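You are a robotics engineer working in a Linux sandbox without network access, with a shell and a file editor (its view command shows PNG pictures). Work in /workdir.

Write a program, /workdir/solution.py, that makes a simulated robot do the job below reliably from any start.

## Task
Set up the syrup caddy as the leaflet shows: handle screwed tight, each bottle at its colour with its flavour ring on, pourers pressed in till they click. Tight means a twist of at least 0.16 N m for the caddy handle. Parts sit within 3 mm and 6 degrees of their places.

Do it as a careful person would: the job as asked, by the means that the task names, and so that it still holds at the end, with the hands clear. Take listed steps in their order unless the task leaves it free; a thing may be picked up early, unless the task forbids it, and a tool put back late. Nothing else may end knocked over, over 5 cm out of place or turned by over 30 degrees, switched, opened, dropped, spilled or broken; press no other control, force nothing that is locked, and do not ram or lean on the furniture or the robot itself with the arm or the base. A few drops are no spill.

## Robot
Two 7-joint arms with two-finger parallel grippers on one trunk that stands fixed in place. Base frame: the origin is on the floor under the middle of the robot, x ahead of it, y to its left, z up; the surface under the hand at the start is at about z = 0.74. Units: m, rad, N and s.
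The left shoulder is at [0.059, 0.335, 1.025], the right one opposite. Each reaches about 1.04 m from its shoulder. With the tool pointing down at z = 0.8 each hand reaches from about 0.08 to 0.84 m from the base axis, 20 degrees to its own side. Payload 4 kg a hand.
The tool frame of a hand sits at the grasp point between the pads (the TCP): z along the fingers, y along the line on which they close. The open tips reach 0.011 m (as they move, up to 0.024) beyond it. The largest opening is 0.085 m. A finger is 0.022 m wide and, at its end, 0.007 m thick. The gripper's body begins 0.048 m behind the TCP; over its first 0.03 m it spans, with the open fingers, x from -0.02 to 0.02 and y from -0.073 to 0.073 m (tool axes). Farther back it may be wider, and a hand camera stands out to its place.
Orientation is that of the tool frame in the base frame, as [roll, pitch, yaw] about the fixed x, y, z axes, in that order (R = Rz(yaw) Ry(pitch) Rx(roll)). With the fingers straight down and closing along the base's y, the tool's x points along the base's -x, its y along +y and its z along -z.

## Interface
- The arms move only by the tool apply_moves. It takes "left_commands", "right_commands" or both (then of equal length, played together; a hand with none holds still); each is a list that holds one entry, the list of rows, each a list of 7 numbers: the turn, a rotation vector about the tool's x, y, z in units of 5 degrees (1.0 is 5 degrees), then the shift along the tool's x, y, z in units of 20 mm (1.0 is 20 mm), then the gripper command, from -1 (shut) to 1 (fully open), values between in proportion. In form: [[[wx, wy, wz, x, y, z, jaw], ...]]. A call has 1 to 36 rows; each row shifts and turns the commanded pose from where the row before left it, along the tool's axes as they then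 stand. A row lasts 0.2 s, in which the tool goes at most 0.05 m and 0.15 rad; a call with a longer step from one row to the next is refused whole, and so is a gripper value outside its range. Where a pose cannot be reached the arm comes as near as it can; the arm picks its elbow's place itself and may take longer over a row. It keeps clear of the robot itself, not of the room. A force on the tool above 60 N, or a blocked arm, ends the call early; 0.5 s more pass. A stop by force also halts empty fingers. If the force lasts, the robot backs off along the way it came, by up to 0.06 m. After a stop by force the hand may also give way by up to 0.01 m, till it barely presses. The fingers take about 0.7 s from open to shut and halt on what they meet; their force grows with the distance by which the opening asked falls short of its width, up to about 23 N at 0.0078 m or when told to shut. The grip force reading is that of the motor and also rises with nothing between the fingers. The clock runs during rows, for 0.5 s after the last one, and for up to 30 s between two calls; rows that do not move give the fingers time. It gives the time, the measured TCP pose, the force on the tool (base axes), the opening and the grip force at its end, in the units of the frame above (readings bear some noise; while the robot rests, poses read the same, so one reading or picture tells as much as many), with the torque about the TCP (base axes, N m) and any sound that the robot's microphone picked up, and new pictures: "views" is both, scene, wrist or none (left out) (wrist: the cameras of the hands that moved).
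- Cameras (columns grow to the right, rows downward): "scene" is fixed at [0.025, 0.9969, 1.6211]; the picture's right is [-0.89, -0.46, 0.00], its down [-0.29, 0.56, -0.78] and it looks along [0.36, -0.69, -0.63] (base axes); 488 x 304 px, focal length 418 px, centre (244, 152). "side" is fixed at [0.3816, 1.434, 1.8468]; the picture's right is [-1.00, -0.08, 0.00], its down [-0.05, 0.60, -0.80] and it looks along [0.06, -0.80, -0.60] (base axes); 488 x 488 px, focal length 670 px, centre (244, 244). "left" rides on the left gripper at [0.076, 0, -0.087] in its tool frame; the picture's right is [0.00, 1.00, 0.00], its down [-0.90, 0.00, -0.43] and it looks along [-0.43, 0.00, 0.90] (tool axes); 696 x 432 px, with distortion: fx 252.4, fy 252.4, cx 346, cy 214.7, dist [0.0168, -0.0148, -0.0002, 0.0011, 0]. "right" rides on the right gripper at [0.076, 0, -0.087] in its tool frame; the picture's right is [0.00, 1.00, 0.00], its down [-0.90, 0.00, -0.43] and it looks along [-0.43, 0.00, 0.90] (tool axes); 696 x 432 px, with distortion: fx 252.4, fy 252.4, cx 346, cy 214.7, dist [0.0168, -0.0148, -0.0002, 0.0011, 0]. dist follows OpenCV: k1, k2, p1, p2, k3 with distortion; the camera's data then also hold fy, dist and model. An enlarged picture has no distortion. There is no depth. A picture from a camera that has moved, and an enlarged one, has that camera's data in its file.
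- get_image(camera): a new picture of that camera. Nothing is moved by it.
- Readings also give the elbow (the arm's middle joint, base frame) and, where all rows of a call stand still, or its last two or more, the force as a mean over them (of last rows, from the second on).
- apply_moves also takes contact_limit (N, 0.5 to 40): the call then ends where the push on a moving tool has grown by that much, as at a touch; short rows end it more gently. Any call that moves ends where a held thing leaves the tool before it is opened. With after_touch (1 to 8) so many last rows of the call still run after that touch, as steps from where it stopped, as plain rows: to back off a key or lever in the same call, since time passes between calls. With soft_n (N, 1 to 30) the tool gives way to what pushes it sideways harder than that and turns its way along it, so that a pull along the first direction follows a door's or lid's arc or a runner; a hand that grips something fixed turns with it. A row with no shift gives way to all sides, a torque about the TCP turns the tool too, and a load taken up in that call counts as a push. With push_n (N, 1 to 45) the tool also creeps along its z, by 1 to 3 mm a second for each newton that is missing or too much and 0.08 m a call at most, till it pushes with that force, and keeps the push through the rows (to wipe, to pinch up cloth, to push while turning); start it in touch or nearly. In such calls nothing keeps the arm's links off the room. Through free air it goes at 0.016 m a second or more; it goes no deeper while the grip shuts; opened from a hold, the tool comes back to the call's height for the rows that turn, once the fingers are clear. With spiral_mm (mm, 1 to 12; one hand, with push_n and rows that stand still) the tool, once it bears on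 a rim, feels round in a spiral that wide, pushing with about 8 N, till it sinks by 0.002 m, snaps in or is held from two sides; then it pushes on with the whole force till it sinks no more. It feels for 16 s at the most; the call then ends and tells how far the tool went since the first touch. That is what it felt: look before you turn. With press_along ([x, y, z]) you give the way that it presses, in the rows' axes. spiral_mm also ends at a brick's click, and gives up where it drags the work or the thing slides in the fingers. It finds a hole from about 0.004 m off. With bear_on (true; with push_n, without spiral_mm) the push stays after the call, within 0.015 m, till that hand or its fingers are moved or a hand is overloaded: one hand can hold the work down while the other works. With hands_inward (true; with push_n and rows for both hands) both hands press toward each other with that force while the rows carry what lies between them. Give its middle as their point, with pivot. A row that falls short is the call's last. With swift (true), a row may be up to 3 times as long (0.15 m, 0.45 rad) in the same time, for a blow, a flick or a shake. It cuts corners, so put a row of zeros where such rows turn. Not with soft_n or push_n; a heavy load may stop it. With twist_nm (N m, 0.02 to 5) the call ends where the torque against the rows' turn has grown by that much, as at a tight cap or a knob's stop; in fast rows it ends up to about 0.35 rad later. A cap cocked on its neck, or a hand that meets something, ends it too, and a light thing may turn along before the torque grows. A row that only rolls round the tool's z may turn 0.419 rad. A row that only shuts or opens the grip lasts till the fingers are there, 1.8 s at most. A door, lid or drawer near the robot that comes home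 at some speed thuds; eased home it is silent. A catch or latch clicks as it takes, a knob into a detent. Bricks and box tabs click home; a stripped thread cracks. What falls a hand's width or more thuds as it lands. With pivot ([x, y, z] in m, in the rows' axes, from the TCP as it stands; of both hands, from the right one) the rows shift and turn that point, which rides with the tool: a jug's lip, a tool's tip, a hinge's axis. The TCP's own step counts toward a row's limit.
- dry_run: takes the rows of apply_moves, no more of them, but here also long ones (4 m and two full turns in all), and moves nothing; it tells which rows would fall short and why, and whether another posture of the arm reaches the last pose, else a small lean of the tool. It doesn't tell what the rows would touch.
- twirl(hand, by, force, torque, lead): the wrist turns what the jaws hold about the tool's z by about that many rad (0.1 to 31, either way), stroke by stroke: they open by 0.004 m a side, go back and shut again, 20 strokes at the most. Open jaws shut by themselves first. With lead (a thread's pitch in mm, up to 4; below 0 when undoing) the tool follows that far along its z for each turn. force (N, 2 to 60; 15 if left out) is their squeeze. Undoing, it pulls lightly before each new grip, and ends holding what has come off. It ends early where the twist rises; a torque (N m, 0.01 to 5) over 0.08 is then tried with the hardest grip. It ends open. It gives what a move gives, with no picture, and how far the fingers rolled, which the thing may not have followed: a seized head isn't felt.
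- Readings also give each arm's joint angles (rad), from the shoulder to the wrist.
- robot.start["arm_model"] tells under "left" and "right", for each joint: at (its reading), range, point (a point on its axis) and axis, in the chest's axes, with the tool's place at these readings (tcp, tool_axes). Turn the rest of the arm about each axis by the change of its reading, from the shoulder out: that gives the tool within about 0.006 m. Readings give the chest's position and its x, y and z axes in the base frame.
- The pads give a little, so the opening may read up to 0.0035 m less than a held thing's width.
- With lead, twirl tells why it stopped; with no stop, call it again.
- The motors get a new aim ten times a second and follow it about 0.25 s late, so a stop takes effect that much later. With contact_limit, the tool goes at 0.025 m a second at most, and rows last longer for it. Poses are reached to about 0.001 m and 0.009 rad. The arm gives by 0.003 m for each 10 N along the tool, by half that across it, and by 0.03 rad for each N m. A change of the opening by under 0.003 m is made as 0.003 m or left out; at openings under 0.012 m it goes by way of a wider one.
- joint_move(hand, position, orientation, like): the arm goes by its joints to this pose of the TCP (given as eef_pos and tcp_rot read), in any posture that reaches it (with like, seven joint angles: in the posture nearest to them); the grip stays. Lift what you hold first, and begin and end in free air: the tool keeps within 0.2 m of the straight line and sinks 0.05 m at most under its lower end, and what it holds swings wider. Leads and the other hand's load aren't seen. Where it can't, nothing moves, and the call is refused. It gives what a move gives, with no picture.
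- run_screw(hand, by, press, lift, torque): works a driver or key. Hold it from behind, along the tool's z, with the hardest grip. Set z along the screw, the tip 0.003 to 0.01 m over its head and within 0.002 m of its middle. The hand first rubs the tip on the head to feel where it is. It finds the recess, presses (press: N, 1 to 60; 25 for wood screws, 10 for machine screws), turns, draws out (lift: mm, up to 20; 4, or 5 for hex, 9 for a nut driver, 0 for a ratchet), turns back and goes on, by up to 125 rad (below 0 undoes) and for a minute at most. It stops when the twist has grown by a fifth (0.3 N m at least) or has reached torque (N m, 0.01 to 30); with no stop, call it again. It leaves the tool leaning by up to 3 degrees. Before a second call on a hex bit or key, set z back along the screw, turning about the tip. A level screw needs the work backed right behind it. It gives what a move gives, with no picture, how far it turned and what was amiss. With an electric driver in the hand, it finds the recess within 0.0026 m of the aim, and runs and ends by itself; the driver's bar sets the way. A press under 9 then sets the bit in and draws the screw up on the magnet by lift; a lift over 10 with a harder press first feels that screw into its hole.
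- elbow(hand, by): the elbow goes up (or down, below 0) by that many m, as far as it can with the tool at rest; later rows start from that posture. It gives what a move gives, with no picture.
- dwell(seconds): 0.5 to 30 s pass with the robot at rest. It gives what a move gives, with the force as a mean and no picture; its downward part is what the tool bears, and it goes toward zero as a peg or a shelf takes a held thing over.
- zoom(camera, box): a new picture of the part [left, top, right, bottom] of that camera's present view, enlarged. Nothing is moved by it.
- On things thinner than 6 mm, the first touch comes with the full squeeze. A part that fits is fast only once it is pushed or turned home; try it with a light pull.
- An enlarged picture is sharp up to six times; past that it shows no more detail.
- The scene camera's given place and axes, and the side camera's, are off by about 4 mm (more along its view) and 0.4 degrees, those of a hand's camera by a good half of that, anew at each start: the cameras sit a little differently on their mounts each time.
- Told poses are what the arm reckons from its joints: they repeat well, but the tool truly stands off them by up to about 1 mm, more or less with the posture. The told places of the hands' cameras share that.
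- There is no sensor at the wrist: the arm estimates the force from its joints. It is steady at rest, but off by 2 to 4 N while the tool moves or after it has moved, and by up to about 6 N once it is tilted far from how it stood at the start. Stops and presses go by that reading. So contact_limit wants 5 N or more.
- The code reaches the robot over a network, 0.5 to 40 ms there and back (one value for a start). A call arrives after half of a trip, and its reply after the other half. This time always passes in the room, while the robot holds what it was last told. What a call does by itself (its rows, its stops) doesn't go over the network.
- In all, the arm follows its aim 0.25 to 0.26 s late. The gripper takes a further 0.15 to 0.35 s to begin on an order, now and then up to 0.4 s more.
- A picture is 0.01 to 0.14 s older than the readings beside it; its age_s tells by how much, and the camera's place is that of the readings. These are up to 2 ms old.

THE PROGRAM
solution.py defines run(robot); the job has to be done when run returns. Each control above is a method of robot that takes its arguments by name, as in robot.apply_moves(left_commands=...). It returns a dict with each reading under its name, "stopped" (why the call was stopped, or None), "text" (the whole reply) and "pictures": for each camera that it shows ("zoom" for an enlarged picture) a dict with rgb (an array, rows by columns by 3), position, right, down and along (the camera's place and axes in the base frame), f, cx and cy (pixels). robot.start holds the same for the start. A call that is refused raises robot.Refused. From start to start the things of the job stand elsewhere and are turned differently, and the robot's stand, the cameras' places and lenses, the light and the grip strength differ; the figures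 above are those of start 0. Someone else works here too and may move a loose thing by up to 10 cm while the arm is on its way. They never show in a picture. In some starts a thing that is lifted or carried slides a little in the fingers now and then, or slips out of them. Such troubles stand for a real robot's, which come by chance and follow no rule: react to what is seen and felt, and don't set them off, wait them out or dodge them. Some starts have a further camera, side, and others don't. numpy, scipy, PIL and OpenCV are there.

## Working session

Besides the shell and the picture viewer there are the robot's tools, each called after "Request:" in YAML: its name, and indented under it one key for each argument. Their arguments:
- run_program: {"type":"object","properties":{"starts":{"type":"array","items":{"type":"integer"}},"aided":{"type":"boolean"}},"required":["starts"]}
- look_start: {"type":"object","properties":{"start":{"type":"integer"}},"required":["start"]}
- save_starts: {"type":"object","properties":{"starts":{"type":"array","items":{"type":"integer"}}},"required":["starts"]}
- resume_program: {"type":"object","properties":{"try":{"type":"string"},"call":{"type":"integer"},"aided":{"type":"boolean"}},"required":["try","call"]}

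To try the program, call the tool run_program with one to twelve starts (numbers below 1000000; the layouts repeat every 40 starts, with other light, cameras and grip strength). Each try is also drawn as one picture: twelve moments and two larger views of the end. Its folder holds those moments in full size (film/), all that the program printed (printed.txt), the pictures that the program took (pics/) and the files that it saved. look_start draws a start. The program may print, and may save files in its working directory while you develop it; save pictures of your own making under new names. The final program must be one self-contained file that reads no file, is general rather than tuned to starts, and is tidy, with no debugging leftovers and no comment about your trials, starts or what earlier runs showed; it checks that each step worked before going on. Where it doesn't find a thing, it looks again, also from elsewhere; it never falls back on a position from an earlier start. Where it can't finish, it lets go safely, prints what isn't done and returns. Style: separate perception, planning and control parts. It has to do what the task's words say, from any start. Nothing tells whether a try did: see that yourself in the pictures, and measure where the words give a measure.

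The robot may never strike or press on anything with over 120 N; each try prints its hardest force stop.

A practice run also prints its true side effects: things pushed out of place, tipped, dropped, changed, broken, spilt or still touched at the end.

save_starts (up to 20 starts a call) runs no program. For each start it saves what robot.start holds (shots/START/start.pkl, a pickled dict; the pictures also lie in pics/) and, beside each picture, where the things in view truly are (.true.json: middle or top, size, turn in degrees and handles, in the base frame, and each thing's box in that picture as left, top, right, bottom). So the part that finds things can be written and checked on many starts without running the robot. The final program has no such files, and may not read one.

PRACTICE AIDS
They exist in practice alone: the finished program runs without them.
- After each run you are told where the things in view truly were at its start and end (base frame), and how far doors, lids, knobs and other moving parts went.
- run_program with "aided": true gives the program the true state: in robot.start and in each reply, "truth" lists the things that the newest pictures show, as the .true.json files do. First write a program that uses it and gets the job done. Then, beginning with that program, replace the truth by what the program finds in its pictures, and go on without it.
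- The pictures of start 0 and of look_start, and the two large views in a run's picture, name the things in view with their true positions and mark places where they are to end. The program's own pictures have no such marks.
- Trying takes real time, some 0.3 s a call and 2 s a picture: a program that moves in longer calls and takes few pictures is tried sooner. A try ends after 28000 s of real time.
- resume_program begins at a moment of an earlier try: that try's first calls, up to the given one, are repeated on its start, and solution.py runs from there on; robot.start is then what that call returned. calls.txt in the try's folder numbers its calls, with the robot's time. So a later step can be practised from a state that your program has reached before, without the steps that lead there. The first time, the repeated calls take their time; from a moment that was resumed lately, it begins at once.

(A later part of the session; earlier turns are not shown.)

```bash
cd /workdir; ls; wc -l src/*.py; cat src/21_find.py
```

```text
__pycache__
dev
pics
runs
shots
solution.py
src
start0
tmp
   104 src/00_head.py
   180 src/10_shapes.py
   138 src/11_things.py
   266 src/20_view.py
   247 src/21_find.py
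    96 src/22_scene.py
    81 src/30_arm.py
   178 src/31_space.py
   277 src/32_plan.py
   223 src/40_hand.py
   146 src/41_scout.py
   232 src/42_handler.py
   221 src/50_job.py
  2389 total


PART_KINDS = ("handle", "bottle", "ring", "pourer")
FREE = (0.01, 0.01, 0.01, 0.3, 0.3, 0.3)
RESTING = (0.01, 0.01, 0.003, 0.15, 0.15, 0.3)
FLAT = (0.02, 0.02, 0.0005, 0.002, 0.002, 0.1)
UNTURNED = (0.003, 0.003, 0.001, 0.0001, 0.0001, 0.0001)
PINCH = 0.013 * Z
UPRIGHT = rad(5)
SWINGS = np.r_[-48:-12:4, -12:12:2, 12:49:4]


def camera_mount(view, tool):
    """How the camera truly sits relative to its told place, from a view of the open pads."""
    edges = np.r_[PAD_EDGES, np.multiply(PAD_EDGES, (1, -1, 1))] @ tool[:3, :3].T
    starts, ends, dark_sides = (edges[:, i, None] for i in range(3))
    points = tool[:3, 3] + starts + np.linspace(0, 1, 12)[:, None] * (ends - starts)
    along, darker = (unit(view.project(points + 1e-4 * unit(way)) - view.project(points)).reshape(-1, 2)
                     for way in (ends - starts, dark_sides))
    normals, best = unit(darker - along * (darker * along).sum(1, keepdims=True)), np.zeros(3)
    for reach, step, width in ((0.012, 0.001, 4), (0.0016, 0.0004, 2), (0.0005, 0.0001, 1)):
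        offsets = best + lattice(reach, step, spread(reach, step))
        pixels = view.project(points.reshape(-1, 3) + offsets[:, None])
        light, dark = (view.sample("black", width / 2, pixels + k * width * normals)[..., :3].mean(-1) for k in (-1, 1))
        best = offsets[np.tanh(1.25 * np.log((light + 0.05) / (dark + 0.05))).mean(1).argmax()]
    return frame(-best @ view.pose[:3, :3])


def judged(model, pose, views, around=None):
    """A thing with its match; a part, which must rest on something, loses by floating or sinking in."""
    match = agreement(model, pose, facing(views, model, pose), around)
    if model.kind in PART_KINDS:
        clearance = around.distances(place(pose, np.r_[model.skin, [model.middle]])).min()
        match *= 1 - 0.3 * ramp(clearance, 0.003, 0.01) - 0.7 * ramp(-clearance, 0.004, 0.011)
    return Thing(model, pose, match)


def promising(model, guesses, views, offsets, width, around=None):
    """Each guessed pose at its best offset, with a rough match."""
    for pose in guesses:
        matches = scan(model, pose, views, width, offsets, around, stride=3)
        yield Thing(model, shifted(pose, offsets[matches.argmax()]), matches.max())


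def best_of(things):
    return max(things, key=lambda thing: thing.match)


def find_fixture(model, views, centre, reach, step, heading=0.0):
    """A large thing that stands on the table within reach of a centre, turned about to a heading."""
    guesses = [frame((*centre[:2], TABLE_Z), about(Z, heading + yaw)) for yaw in rad(np.arange(-24, 25, 6))]
    rough = best_of(promising(model, guesses, views, lattice(reach, step), 0.7 * step))
    return judged(model, refine(model, rough.pose, views, np.geomspace(step, 0.002, 4), FLAT), views)


def hot_spots(views, tone, size, points, count):
    """The points, well apart, at which the views agree that they show a small patch of the tone."""
    values = np.full((len(views), len(points)), np.nan)
    for row, view in zip(values, views):
        inside = np.flatnonzero(view.sees_past_hand(points))
        if len(inside):
            pixels = np.resize(view.project(points[inside]), (len(inside) // 1000 + 1, 1000, 2))
            blur = size * view.scale(points[inside].mean(0))
            tones = view.sample(tone, blur, pixels)[..., 3] - view.sample(tone, 4 * blur, pixels)[..., 3]
            row[inside] = np.sqrt(np.maximum(tones.ravel()[:len(inside)], 0))
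    score = (np.nansum(values, 0) / (np.isfinite(values).sum(0) + 1)) ** 2
    spots = []
    while len(spots) < count and score.max() > 0.05:
        spots.append(points[score.argmax()])
        score[np.linalg.norm(points[:, :2] - spots[-1][:2], axis=1) < 3.8 * size] = 0
    return spots


def plank_tops(spot, around):
    """The heights of the wooden planks, of the boards or of the caddy, that lie under a spot or next to it."""
    planks = around.only(around.paints == "wood")
    near = planks.distances(np.array([[*spot[:2], TABLE_Z]]))[:, 0] < 0.015
    return list(planks.centres[near, 2] + planks.sizes[near, 2])


def resting_poses(model, spot, around):
    """The ways in which a part whose middle is near a spot may have come to rest; the two upright ones first."""
    tilts = {"ring": {0: 1, 25: 6, 90: 4}, "pourer": {0: 1, 68: 8, 90: 12, 112: 12},
             "bottle": {0: 1, 90: 12}, "handle": {0: 1, 86: 24}}[model.kind]
    raised = plank_tops(spot, around)
    for tilt, count in tilts.items():
        levels = [TABLE_Z, *raised] if tilt else [TABLE_Z, max(raised, default=TABLE_Z + BOARD_TOP)]
        for k in range(count):
            axes = about(Z, 2 * np.pi * k / count) @ about(Y, rad(tilt))
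            poses = [model.resting(spot, axes, level) for level in levels]
            high = spot[2] > place(poses[-1], model.middle)[2] + 0.025
            yield from [poses[0], frame(spot - axes @ model.middle, axes)] if high else poses


def find_at(model, views, spot, around, reach=0.016):
    """The best pose for a part whose coloured middle is near a spot."""
    views = [view for view in views if view.sees_past_hand(spot[None])[0]]
    views = sorted(views, key=lambda v: -v.scale(spot) * (0.4 + v.sees(spot, 0.03 * v.scale(spot))))[:4]
    if not views:
        return Thing(model, frame(spot))
    width = 0.003 if model.kind == "pourer" else 0.004
    rough = list(promising(model, resting_poses(model, spot, around), views[:3], lattice(reach, width), width))
    rough = [best_of(rough[:2])] + sorted(rough[2:], key=lambda thing: -thing.match)[:2]

    def settled(pose):
        pose = refine(model, pose, views, np.geomspace(1.2 * width, 0.001, 3), RESTING, around)
        return judged(model, pose, views, around)

    best = best_of(settled(thing.pose) for thing in rough)
    if model.kind in ("bottle", "ring"):
        best = best_of([best, settled(best.pose @ frame(2 * model.middle, about(X, np.pi)))])
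    return best


def find_parts(model, views, points, around, wanted=1):
    """The best matches for a kind of part among the points, best first."""
    size = 0.006 if model.kind == "pourer" else 0.009
    found = [find_at(model, views, spot, around) for spot in hot_spots(views, model.tone, size, points, wanted + 4)]
    distinct = []
    for thing in sorted(found, key=lambda t: -t.match):
        if all(np.linalg.norm(thing.middle - other.middle) > 0.022 for other in distinct):
            distinct.append(thing)
    return distinct


def spout_turn(pose, views, around):
    """By how much an upright pourer is turned: in each view, the way in which its spout bends off its body."""
    bodies = [refine(POURER_BODY, pose, [view], (0.0015, 0.0008, 0.0005), UNTURNED, around) for view in views]

    def edge_share(angle):
        totals = np.array([0.0, 4.0])
        for view, body in zip(views, bodies):
            probes = Probes(SPOUT_END, spun(body, angle), view)
            totals += probes.tally(spun(body, angle), 0.001)[:2] if len(probes.points) else 0.0
        return totals[0] / totals[1]

    angles, lifts = rad(np.arange(0, 360, 8)), np.outer(np.linspace(-0.001, 0.0005, 11), Z)
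    shares = np.array([edge_share(angle) for angle in angles])
    angles = angles[(np.roll(shares, 1) + shares + np.roll(shares, -1)).argmax()] + rad(np.arange(-14, 15))
    matches = np.array([sum(scan(SPOUT_END, spun(body, angle), [view], 0.0002, lifts)
                            for view, body in zip(views, bodies)) for angle in angles])
    return np.average(angles, weights=np.maximum(matches - matches.max() + 0.04, 0).sum(1))


def with_spout(body, views, around):
    """A pourer's full pose, from that of its round body."""
    if tilt_of(body.pose) < UPRIGHT:
        pose = frame(body.middle - POURER.middle)
        return Thing(POURER, spun(pose, spout_turn(pose, views, around)), body.match)
    turns = [spun(body.pose, angle) for angle in rad(np.arange(0, 360, 12))]
    pose = max(turns, key=lambda pose: scan(POURER, pose, views, 0.0012, around=around)[0])
    return judged(POURER, refine(POURER, pose, views, (0.002, 0.001, 0.0007), FREE, around), views, around)


def followed(thing, views, around):
    """A thing fitted anew near the pose that it is believed to have."""
    views = facing(views, thing.model, thing.pose)
    if not views:
        return Thing(thing.model, thing.pose)
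    offsets = lattice(0.006, 0.002)
    matches = scan(thing.model, thing.pose, views, 0.002, offsets, around, stride=2)
    start = shifted(thing.pose, offsets[(matches - 4 * np.linalg.norm(offsets, axis=1)).argmax()])
    if thing.model.kind not in PART_KINDS:
        spreads = FLAT
    else:
        swivel = 0.005 + 0.15 * np.sin(tilt_of(thing.pose))
        spreads = RESTING if len(views) > 1 else (0.005, 0.005, 0.0003, 0.01, 0.01, swivel)
    pose = refine(thing.model, start, views, (0.002, 0.001, 0.0006), spreads, around, thing.pose)
    return judged(thing.model, pose, views, around)


def refound(thing, views, around):
    """A part fitted anew near its believed place, however it has come to rest there.

    Where the best fit lies toward the edge of the search, the search moves on to it.
    """
    best, spot = followed(thing, views, around), thing.middle
    for _ in range(3):
        best = best_of([best, find_at(thing.model, views, spot, around, 0.024)])
        if np.linalg.norm(best.middle - spot) < 0.012:
            break
        spot = best.middle
    return best


def levelled(thing, level, views, around):
    """A part that stands nearly straight at about a level, or seems sunk in the table, made to rest exactly."""
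    model, axes = thing.model, thing.pose[:3, :3]
    lowest = place(thing.pose, model.skin)[:, 2].min()
    if abs(axes[2, 2]) > np.cos(UPRIGHT) and abs(level - lowest) < 0.007:
        pose = model.resting(thing.middle, swing_to(axes[:, 2], np.sign(axes[2, 2]) * Z) @ axes, level)
    elif lowest < TABLE_Z:
        pose = model.resting(thing.middle, axes, TABLE_Z)
    else:
        return thing
    return Thing(model, refine(model, pose, views, (0.003, 0.0015, 0.0007), FLAT, around), thing.match)


def fit_held(model, in_hand, tool, view, around):
    """Where a held part lies in the tool's frame, and its match, which is 0 if other things hide it.

    The fingers need not meet in the hand's very middle.  The part is taken to have slid down,
    crept in or swung between them only where that fits clearly better.
    """
    shown, whole = (Probes(model, tool @ in_hand, view, hiding).weight.sum() for hiding in (around, None))
    if shown < 0.5 * whole:
        return in_hand, 0.0
    down = tool[:3, :3] @ (-tool[2, :3] * (1, 0, 1))
    slides = np.r_[np.outer(np.linspace(0, 0.02, 21), down), np.outer(np.linspace(0.001, 0.01, 10), -tool[:3, 2])]

    def fitted(pose, slide, swing):
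        own = np.diag([0.0008, 0.0005, 0.0008, 0.005, swing, 0.005]) ** 2
        own[3:, 3:] += 0.03**2 * np.outer(in_hand[:3, 2], in_hand[:3, 2])
        lever = np.kron(np.eye(2), tool[:3, :3])
        lever[:3, 3:] = np.cross(np.eye(3), place(pose, model.middle) - place(tool, PINCH)).T @ tool[:3, :3]
        spreads = lever @ own @ lever.T
        spreads[:3, :3] += slide**2 * np.outer(down, down)
        pose = refine(model, pose, [view], (0.002, 0.001, 0.0005), spreads, around)
        match = agreement(model, pose, [view], around)
        return (match + scan(model, pose, [view], 0.0007, around=around)[0]) / 2, Thing(model, pose, match)

    def slipped(angle):
        pose = tool @ frame(PINCH + aside * Y, about(Y, angle)) @ frame(-PINCH) @ in_hand
        doubts = 3 * np.linalg.norm(slides, axis=1) + 0.1 * abs(angle)
        merits = scan(model, pose, [view], 0.001, slides, around) - doubts
        return merits.max(), doubts[merits.argmax()], shifted(pose, slides[merits.argmax()])

    fits = {aside: fitted(tool @ shifted(in_hand, aside * Y), 0.001, 0.012) for aside in (0.0, -0.002, 0.002)}
    aside = max(fits, key=lambda aside: fits[aside][0] - 15 * abs(aside))
    to_beat, best = fits[aside][0] + 0.03, fits[aside][1]
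    for _, doubt, pose in sorted(map(slipped, rad(SWINGS)), key=lambda slip: -slip[0])[:3]:
        merit, other = fitted(pose, 0.002, 0.04)
        if merit - doubt > to_beat:
            to_beat, best = merit - doubt, other
    return inverse(tool) @ best.pose, best.match


def label_order(caddy, views):
    """The flavours of the caddy's cups, read from the labels in front of them."""
    shares = np.zeros((4, 4))
    for cup, y in enumerate(CUP_PLACES):
        points = place(caddy.pose, lattice((0.004, 0.018), 0.004) + (-0.0375, y, 0.0187))
        for view in views:
            if view.sees_past_hand(points).all():
                shares[cup] += [view.sample(f, 1, view.project(points))[..., 3].mean() for f in FLAVOURS]
    order = max(itertools.permutations(range(4)), key=lambda order: np.sqrt(shares[range(4), order]).sum())
    return [FLAVOURS[i] for i in order]
```

```bash
cd /workdir; cat src/41_scout.py
```

```text
LIKELY, GLIMPSED, SEEN, SURE = 0.2, 0.33, 0.42, 0.62
SURVEY = [(-0.05, 0.10, 10, 15), (0.12, 0.16, 25, 28), (0.12, 0.32, -20, 28), (-0.05, 0.32, -30, 18)]
NEAR_EDGE_SURVEY = [(-0.2, 0.42, -40, 15), (-0.2, 0.12, 0, 12)]
WORK_AREA, WHOLE_TABLE = (0.4, 0.52), (0.4, 0.65)


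class Scout:
    """Takes the hands' cameras to where they are needed, and keeps the scene up to date."""

    def __init__(self, hands, scene, planner, mover):
        self.hands, self.scene, self.planner, self.mover = hands, scene, planner, mover
        self.surveys = 0

    def _aim(self, point, distance, bearing, tilt, sides=SIDES, **options):
        """Bring a free hand's camera to bear on a point; the hand that is out already is preferred."""
        free = {side: (hand.joints, round(hand.width, 3), 0.8 * self.mover.is_parked(hand))
                for side, hand in self.hands.items() if not hand.load and side in sides}
        for scale in (1.0, 1.25, 1.5):
            found = self.planner.viewpoint(point, scale * distance, rad(bearing), rad(tilt), free, **options)
            if found:
                self.mover.go(self.hands[found[0]], *found[1:])
                return self.hands[found[0]]
        raise Trouble("no viewpoint was found")

    def _survey(self):
        """Wide views of the whole table; each survey looks from somewhat other ways."""
        views, swing = [], (0, 30, -30)[self.surveys % 3]
        for side, sign in zip(SIDES, (1, -1)):
            for x, y, bearing, tilt in SURVEY + NEAR_EDGE_SURVEY * (self.surveys > 0):
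                point = self.scene.origin + (x, sign * y, 0.03)
                with contextlib.suppress(Trouble):
                    views.append(self._aim(point, 0.38, sign * (bearing + swing), tilt, [side]).wide_view())
        self.surveys += 1
        self._check_fixtures(views)
        return views

    def _find_caddy(self, start_views):
        views = start_views
        for x, y in ((0.55, 0.15), (0.55, -0.15), (0.65, 0.0), (0.45, 0.0)):
            caddy = find_fixture(CADDY, views[-2:], (0.58, 0.03), (0.2, 0.3), 0.008)
            if caddy.match > SEEN:
                return caddy
            views = views + [self._aim(np.array([x, y, TABLE_Z]), 0.42, 0, 15).wide_view()]
        raise Trouble("the caddy was not found")

    def _check_fixtures(self, views):
        """Find again those of the large things that the views show to be gone from their places."""
        for name, thing in list(self.scene.things.items()):
            near = [view for view in views if view.sees_past_hand(place(thing.pose, thing.model.skin)).mean() > 0.6]
            if name not in PARTS and near:
                found = followed(thing, near, self.scene.around(name))
                if found.match < SURE:
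                    heading = heading_of(thing.pose[:3, 0])
                    found = best_of([found, find_fixture(thing.model, near, thing.middle, 0.12, 0.008, heading)])
                if found.match > SEEN:
                    self.scene.update(name, found)

    def _leads(self, name, views, centre, reach, wanted=1):
        """The likely poses of a part, best first."""
        model = POURER_BODY if PARTS[name] is POURER else PARTS[name]
        points = self.scene.search_points(name, centre, reach)
        return [Thing(PARTS[name], lead.pose, lead.match)
                for lead in find_parts(model, views, points, self.scene.around(name), wanted)
                if lead.match > LIKELY and not self.scene.is_another(name, lead)]

    def take_stock(self, start_views):
        """Find everything on the table, and have a closer look at what is not plain."""
        self.scene.furnish(self._find_caddy(start_views))
        views = self._survey()
        for name, (model, offset) in FIXTURES.items():
            self.scene.things[name] = find_fixture(model, views, self.scene.origin + offset, (0.08, 0.1), 0.01)
        self.scene.flavours = label_order(self.scene.things["caddy"], views)
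        views += start_views
        for name in PARTS:
            if name not in self.scene.things:
                alike = [other for other in PARTS if PARTS[other] is PARTS[name]]
                self.scene.things.update(zip(alike, self._leads(name, views, self.scene.origin, WORK_AREA, len(alike))))
        for name in sorted(PARTS, key=lambda name: (PARTS[name].kind != "bottle", PARTS[name] is POURER)):
            if name not in self.scene.things or self.scene.things[name].match < SURE:
                with contextlib.suppress(Trouble):
                    self.locate(name, views)

    def _close_look(self, name, lead):
        """Fit a part to close views from two sides, in doubt from three."""
        views, around = [], self.scene.around(name)
        found = Thing(POURER_BODY if lead.model is POURER else lead.model, lead.pose)
        for bearing in (35, -35, 0):
            points = place(found.pose, lead.model.hull)
            hand = self._aim(points.mean(0), 0.21 + lead.model.radius / 2, bearing, 36, ignore=name,
                             apart_from=[view.eye for view in views])
            views.append(hand.close_view(points, 0.03))
            if len(views) > 1:
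                found = refound(found, views, around)
                if not LIKELY < found.match < SURE:
                    break
        if found.match < SEEN:
            return found
        found = levelled(found, self.scene.level_under(found.middle), views, around)
        return with_spout(found, views, around) if lead.model is POURER else found

    def _follow_up(self, name, leads):
        """Look closely at one lead after the other, till the part is found."""
        for lead in leads[:3]:
            self.scene.suspect = lead
            try:
                found = self._close_look(name, lead)
            finally:
                self.scene.suspect = None
            if found.match > SEEN and not self.scene.is_another(name, found):
                self.scene.update(name, found)
                return True
        return False

    def look_round(self, point):
        views = [self._aim(point, 0.36, bearing, 22).wide_view() for bearing in (-40, 40)]
        self._check_fixtures(views)
        return views

    def look_at_caddy(self):
        return self.look_round(self.scene.things["caddy"].middle)

    def _search(self, name, views, mounted):
        """Lists of leads to a part: where it was, then near there, then all over the table."""
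        known = self.scene.things
        if name in known:
            yield [known[name]]
            if self.scene.on_caddy(name):
                self.look_at_caddy()
                yield [known[name]]
        if mounted:
            return
        if views:
            yield self._leads(name, views, self.scene.origin, WORK_AREA)
        if name in known:
            spot = np.r_[known[name].middle[:2], TABLE_Z + 0.03]
            yield self._leads(name, self.look_round(spot), spot, 0.17)
        for _ in range(2):
            yield self._leads(name, self._survey(), self.scene.origin, WHOLE_TABLE)

    def locate(self, name, views=None, mounted=False):
        """A part as a close look shows it; one that is mounted fast is only looked for on the caddy."""
        if not any(self._follow_up(name, leads) for leads in self._search(name, views, mounted)):
            raise Missing(f"the {name} was not found")
        return self.scene.things[name]
```

```bash
cd /workdir; cat src/00_head.py src/11_things.py src/22_scene.py
```

```text
"""Set up the syrup caddy: handle, bottles, flavour rings, pourers."""
import contextlib
import copy
import functools
import itertools
import re
from dataclasses import dataclass

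import cv2
import numpy as np
from scipy.sparse.csgraph import dijkstra
from scipy.spatial.transform import Rotation


# ======================================================================================
# Geometry
# ======================================================================================

X, Y, Z = np.eye(3)
DOWN = np.diag([-1.0, 1.0, -1.0])
TABLE_Z = 0.74
rad = np.radians


def unit(v):
    v = np.asarray(v, float)
    return v / np.maximum(np.linalg.norm(v, axis=-1, keepdims=True), 1e-12)


def turn(vector):
    """Rotation matrices for rotation vectors of any leading shape."""
    vector = np.asarray(vector, float)
    return Rotation.from_rotvec(vector.reshape(-1, 3)).as_matrix().reshape(vector.shape + (3,))


def turn_vector(matrix):
    return Rotation.from_matrix(matrix.reshape(-1, 3, 3)).as_rotvec().reshape(matrix.shape[:-1])


def about(axis, angle):
    return turn(np.asarray(angle, float)[..., None] * axis)


def frame(position=(0.0, 0.0, 0.0), axes=np.eye(3)):
    """Homogeneous transforms from positions and rotation matrices."""
    position = np.asarray(position, float)
    out = np.zeros(np.broadcast_shapes(position.shape[:-1], axes.shape[:-2]) + (4, 4))
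    out[..., :3, :3], out[..., :3, 3], out[..., 3, 3] = axes, position, 1.0
    return out


def inverse(pose):
    axes = np.swapaxes(pose[..., :3, :3], -1, -2)
    return frame(-(axes @ pose[..., :3, 3:])[..., 0], axes)


def place(pose, points):
    """Points given in a frame, in that frame's parent."""
    points = np.asarray(points, float)
    if points.ndim == 1:
        return pose[..., :3, :3] @ points + pose[..., :3, 3]
    return points @ np.swapaxes(pose[..., :3, :3], -1, -2) + pose[..., None, :3, 3]


def shifted(pose, offset):
    return frame(pose[..., :3, 3] + offset, pose[..., :3, :3])


def spun(pose, angle):
    """A pose turned about its own z."""
    return pose @ frame(axes=about(Z, angle))


def swing_to(start, end):
    """The shortest rotation that takes one direction to another."""
    axis = np.cross(start, end)
    return turn(unit(axis) * np.arctan2(np.linalg.norm(axis), np.dot(start, end)))


def wrapped(angle):
    return (angle + np.pi) % (2 * np.pi) - np.pi


def tilt_of(pose):
    return np.arccos(np.clip(pose[..., 2, 2], -1.0, 1.0))


def ramp(value, zero, one):
    return np.clip((value - zero) / (one - zero), 0, 1)


def heading_of(vector):
    return np.arctan2(vector[..., 1], vector[..., 0])


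def lattice(reach, step, heights=(0.0,)):
    xs, ys = (np.arange(-int(r / step + 0.5), int(r / step + 0.5) + 1) * step for r in np.broadcast_to(reach, 2))
    return np.array(list(itertools.product(xs, ys, heights)))


def gap(a, b):
    """Distance and angle between two poses."""
    angle = np.linalg.norm(turn_vector(a[:3, :3].T @ b[:3, :3]))
    return np.linalg.norm(a[:3, 3] - b[:3, 3]), angle


# ======================================================================================
# The things of the job (lengths in m; a part's frame is at its foot, z along its axis)
# ======================================================================================

FLAVOURS = ("grape", "mint", "lemon", "cherry")
CUP_PLACES = (0.096, 0.040, -0.040, -0.096)
CUP_FLOOR, CUP_RIM, STUD_TOP = 0.020, 0.044, 0.032
BOTTLE_TOP, RING_SEAT, STEM = 0.116, 0.0825, 0.017
COLLAR, COLLAR_GIVE = 0.0296, 0.008
BOARD_TOP, BOARD_HALVES = 0.011, (0.1, 0.105)
HOLDERS = [(0.055, y) for y in (-0.081, -0.027, 0.027, 0.081)]
SPOUT = np.array([(0.0, 0.0, 0.034), (-0.0004, 0.0, 0.052), (-0.0039, 0.0, 0.0625), (-0.009, 0.0, 0.0712)])


def bottle_model(flavour):
    blocks = [cone(0.0, 0.0785, 0.022, "glass", "sides"),
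              cone(0.0785, RING_SEAT, (0.022, 0.0135), "glass", "none"),
              cone(RING_SEAT, BOTTLE_TOP - 0.001, 0.0123, "glass", "sides", bore=0.0085),
              cone(BOTTLE_TOP - 0.001, BOTTLE_TOP, (0.0123, 0.0115), "glass", "top", bore=0.0085),
              cone(0.0028, 0.079, 0.0198, "syrup"),
              cone(0.066, 0.0775, 0.0218, "syrup", "none"),
              cone(0.0265, 0.0677, 0.0223, flavour, "sides"),
              cone(0.0282, 0.0292, 0.0224, flavour, "line"),
              cone(0.0650, 0.0660, 0.0224, flavour, "line")]
    return Model("bottle", blocks, flavour, 0.003, 0.0471)


def ring_model(flavour):
    """The bore widens at the underside."""
    blocks = [cone(0.0, 0.0048, 0.0205, flavour, "foot", 0.0195), cone(0.0048, 0.015, 0.0205, flavour, "upper", 0.013)]
    return Model("ring", blocks, flavour, 0.0025, 0.0075)


def spout_end():
    """The bent part of a pourer's spout; its mouth counts double in a fit."""
    mouth = rod(SPOUT[3] - 1e-5 * unit(SPOUT[3] - SPOUT[2]), SPOUT[3], 0.0026, "steel", "top")
    return [rod(SPOUT[1], SPOUT[2], (0.0036, 0.003), "steel", "sides"),
            rod(SPOUT[2], SPOUT[3], (0.003, 0.0026), "steel", "sides"), mouth, mouth]


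def pourer_model(with_end):
    body = [cone(0.0, 0.0014, (0.0063, 0.0077), "black"),
            cone(0.0014, STEM, 0.0077, "black", "sides"),
            cone(STEM, 0.0272, COLLAR / 2, "black"),
            cone(0.0272, 0.029, (COLLAR / 2, 0.0122), "black", "sides"),
            cone(0.029, 0.034, (0.012, 0.0042), "steel"),
            rod(SPOUT[0], SPOUT[1], (0.0042, 0.0036), "steel", "sides")]
    return Model("pourer", body + spout_end() * with_end, "black", 0.002, 0.022)


def handle_model():
    """The foot counts threefold in a fit: it is small, and it is what has to meet the stud."""
    foot = cone(0.0, 0.0105, 0.011, "steel")
    blocks = [cone(0.0105, 0.015, (0.011, 0.007), "steel", "sides"),
              cone(0.015, 0.126, 0.005, "steel", "sides"),
              cone(0.126, 0.132, (0.011, 0.0155), "brown", "sides"),
              cone(0.132, 0.153, 0.0155, "brown", "sides"),
              cone(0.153, 0.160, (0.0155, 0.011), "brown")]
    return Model("handle", [foot] * 3 + blocks, "brown", 0.003, 0.143)


def caddy_model():
    """Its frame is on the table under the stud; the labels lie toward -x."""
    blocks = [box((-0.05, 0.036), (-0.126, 0.126), (0.0, 0.0185), "wood"),
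              cone(0.0185, STUD_TOP, 0.003, "steel")]
    for y in CUP_PLACES:
        blocks += [cone(0.0185, CUP_RIM, 0.0256, "steel", "none", 0.0228, (0.0, y)),
                   cone(CUP_RIM, CUP_RIM + 0.0001, 0.0248, "steel", "line", 0.0245, (0.0, y)),
                   box((-0.045, -0.030), (y - 0.0237, y + 0.0237), (0.0185, 0.0187), "label")]
    return Model("caddy", blocks, "label", 0.005, 0.03)


def board_model(with_holders):
    fittings = [cone(BOARD_TOP, 0.029, 0.0125, "tan", bore=0.0085, at=at) for at in HOLDERS]
    fittings = fittings if with_holders else [cone(BOARD_TOP, 0.025, 0.0025, "steel", "none")]
    plank = box(*np.outer(BOARD_HALVES, (-1, 1)), (0.0, BOARD_TOP), "wood")
    return Model("board", [plank] + fittings, "wood", 0.008)


def leaflet_model():
    """Its frame is at the middle of its lower edge; it leans back on a prop."""
    sheet = box((0.0, 0.002), (-0.21, 0.21), (0.0, 0.297), "white").at(frame(axes=about(Y, rad(27))))
    return Model("leaflet", [sheet, box((0.02, 0.19), (-0.21, 0.21), (0.0, 0.03), "white", "none")], "white", 0.012)


BOTTLES = {flavour: bottle_model(flavour) for flavour in FLAVOURS}
RINGS = {flavour: ring_model(flavour) for flavour in FLAVOURS}
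POURER, POURER_BODY = pourer_model(True), pourer_model(False)
SPOUT_END = Model("spout", spout_end(), "black", 0.001, 0.06)
HANDLE, CADDY, LEAFLET = handle_model(), caddy_model(), leaflet_model()
BOTTLE_BOARD, POURER_BOARD = board_model(False), board_model(True)


@dataclass(eq=False)
class Thing:
    """A thing on the table, and how well its model matched the pictures (0 to 1)."""

    model: Model
    pose: np.ndarray
    match: float = 0.0

    @property
    def solid(self):
        return self.model.solid.at(self.pose)

    @property
    def middle(self):
        return place(self.pose, self.model.middle)


# Edges of one pad of the open hand in the tool frame: start, end, and the way to the darker side.
PAD_EDGES = [((0.011, 0.0439, -0.0253), (0.011, 0.0439, 0.007), -Y),
             ((0.011, 0.049, -0.0253), (0.011, 0.049, -0.001), Y),
             ((0.011, 0.0439, -0.0263), (0.011, 0.049, -0.0263), -Z),
             ((-0.011, 0.0425, -0.0253), (-0.011, 0.0425, 0.006), X),
             ((-0.006, 0.0425, 0.011), (0.006, 0.0425, 0.011), -Z)]


def tip_depth(opening):
    """How far the finger tips reach beyond the TCP."""
    return np.sqrt(0.05715**2 - (opening / 2 - 0.0053) ** 2) - 0.03238


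def gripper_blocks(opening):
    """Pads, finger backs, links and palm, in the tool frame."""
    half, tip = opening / 2, tip_depth(opening)
    blocks = [box((-0.02, 0.02), (-0.04, 0.04), (-0.08, -0.05), "hand", "none")]
    for side in (-1, 1):
        blocks += [box((-0.011, 0.011), side * np.array([half, half + 0.007]), (tip - 0.0375, tip), "black"),
                   box((-0.008, 0.008), side * np.array([half + 0.007, half + 0.0135]),
                       (tip - 0.04, tip - 0.005), "black", "none"),
                   box((-0.0195, 0.0195), side * np.array([half, half + 0.032]),
                       (tip - 0.056, tip - 0.038), "black", "none"),
                   box((-0.0195, 0.0195), side * np.array([half, 0.06 + 0.3 * half]),
                       (-0.11, tip - 0.056), "hand", "none")]
    return blocks


PARTS = {"handle": HANDLE,
         **{f"{flavour} ring": RINGS[flavour] for flavour in FLAVOURS},
         **{f"{flavour} bottle": BOTTLES[flavour] for flavour in FLAVOURS},
         **{f"pourer {number}": POURER for number in (1, 2, 3, 4)}}
FIXTURES = {"bottle board": (BOTTLE_BOARD, (0.03, 0.28, 0.0)),
            "pourer board": (POURER_BOARD, (0.04, -0.27, 0.0)),
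            "leaflet": (LEAFLET, (0.2, 0.0, 0.0))}
PAINT_HEIGHTS = {"handle": (0.154, 0.015), "ring": (0.01, 0.022, 0.034),
                 "bottle": (0.022, 0.04, 0.06), "pourer": (0.013, 0.024, 0.035)}
MOUTHS = {"handle": (STUD_TOP, STUD_TOP - CUP_FLOOR), "bottle": (CUP_RIM, CUP_RIM - CUP_FLOOR),
          "ring": (CUP_FLOOR + BOTTLE_TOP, BOTTLE_TOP - RING_SEAT), "pourer": (CUP_FLOOR + BOTTLE_TOP, STEM)}
COMFORT = {"board": 0.003, "leaflet": 0.015}


@dataclass
class Socket:
    """Where a part is to sit, how deep it goes in (nothing on the bare table), and whether its turn counts."""

    pose: np.ndarray
    depth: float = 0.0
    keyed: bool = False


class Scene:
    """What is known of the table: the things by name, one that is only suspected, and the room about them."""

    def __init__(self):
        self.things, self.suspect, self.flavours, self.origin = {}, None, list(FLAVOURS), None
        self.room = [box((0.15, 1.3), (-1.0, 1.2), (0.6, TABLE_Z), "room")]

    def furnish(self, caddy):
        """Add the wall at the table's right end and the shelf over its back, with a margin."""
        self.things["caddy"], self.origin = caddy, caddy.pose[:3, 3]
        x, y, _ = self.origin
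        self.room += [box((-0.5, 1.3), (y - 1.0, y - 0.66), (0.6, 2.0), "room"),
                      box((x + 0.08, x + 0.6), (-1.0, 1.2), (1.34, 1.42), "room"),
                      box((x + 0.43, x + 0.6), (-1.0, 1.2), (0.6, 2.0), "room")]

    def obstacles(self, *without):
        """Solids, each with the gap that a hand should like to keep from it."""
        return [(solid, 0.003) for solid in self.room] + [
            (thing.solid, COMFORT.get(thing.model.kind, 0.01))
            for name, thing in self.things.items() if name not in without]

    def around(self, *without):
        return Solid.union([solid for solid, _ in self.obstacles(*without)])

    def level_under(self, point):
        """The height of the board or table under a point."""
        boards = [place(inverse(thing.pose), point) for thing in self.things.values() if thing.model.kind == "board"]
        return TABLE_Z + BOARD_TOP * any((np.abs(local[:2]) < BOARD_HALVES).all() for local in boards)

    def is_another(self, name, thing):
        """Whether a thing that was taken for the named part is known under another name."""
        return any(other != name and known.model.kind == thing.model.kind
                   and np.linalg.norm(known.middle - thing.middle) < 0.02 for other, known in self.things.items())

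    def on_caddy(self, name):
        x, y, z = place(inverse(self.things["caddy"].pose), self.things[name].pose[:3, 3])
        return name in PARTS and abs(x) < 0.03 and abs(y) < 0.126 and z > 0.012

    def rider_near(self, point):
        """The name of the part on the caddy that is nearest to a point, if there is any."""
        riders = [name for name in self.things if self.on_caddy(name)]
        return min(riders, key=lambda name: np.linalg.norm(self.things[name].middle - point), default=None)

    def against_caddy(self, name):
        part = self.things[name]
        return self.things["caddy"].solid.distances(place(part.pose, part.model.hull)).min() < 0.012

    def update(self, name, thing):
        """Take in a new sight of a thing; what stands on the caddy goes along with it."""
        if name == "caddy":
            motion = thing.pose @ inverse(self.things[name].pose)
            for rider in [self.things[other] for other in self.things if self.on_caddy(other)]:
                rider.pose = motion @ rider.pose
        self.things[name] = thing

    def search_points(self, name, centre, reach):
        """The places at which a part's paint might show, apart from those that other things explain."""
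        model = PARTS[name]
        points = lattice(reach, 0.005, PAINT_HEIGHTS[model.kind]) + (*centre[:2], TABLE_Z)
        points = points[(points[:, 0] > self.origin[0] - 0.34) & (points[:, 0] < self.origin[0] + 0.4)]
        for other, thing in self.things.items():
            alike = thing.solid.only(np.isin(thing.model.solid.paints, ("white", "label", model.tone)))
            if other != name and len(alike.paints):
                points = points[alike.distances(points).min(0) > 0.01]
        return points

    def socket(self, kind, flavour=None):
        """The place of the handle, or of one flavour's bottle, ring or pourer."""
        y = CUP_PLACES[self.flavours.index(flavour)] if flavour else 0.0
        mouth, depth = MOUTHS[kind]
        return Socket(self.things["caddy"].pose @ frame((0.0, y, mouth - depth)), depth, keyed=kind == "pourer")
```

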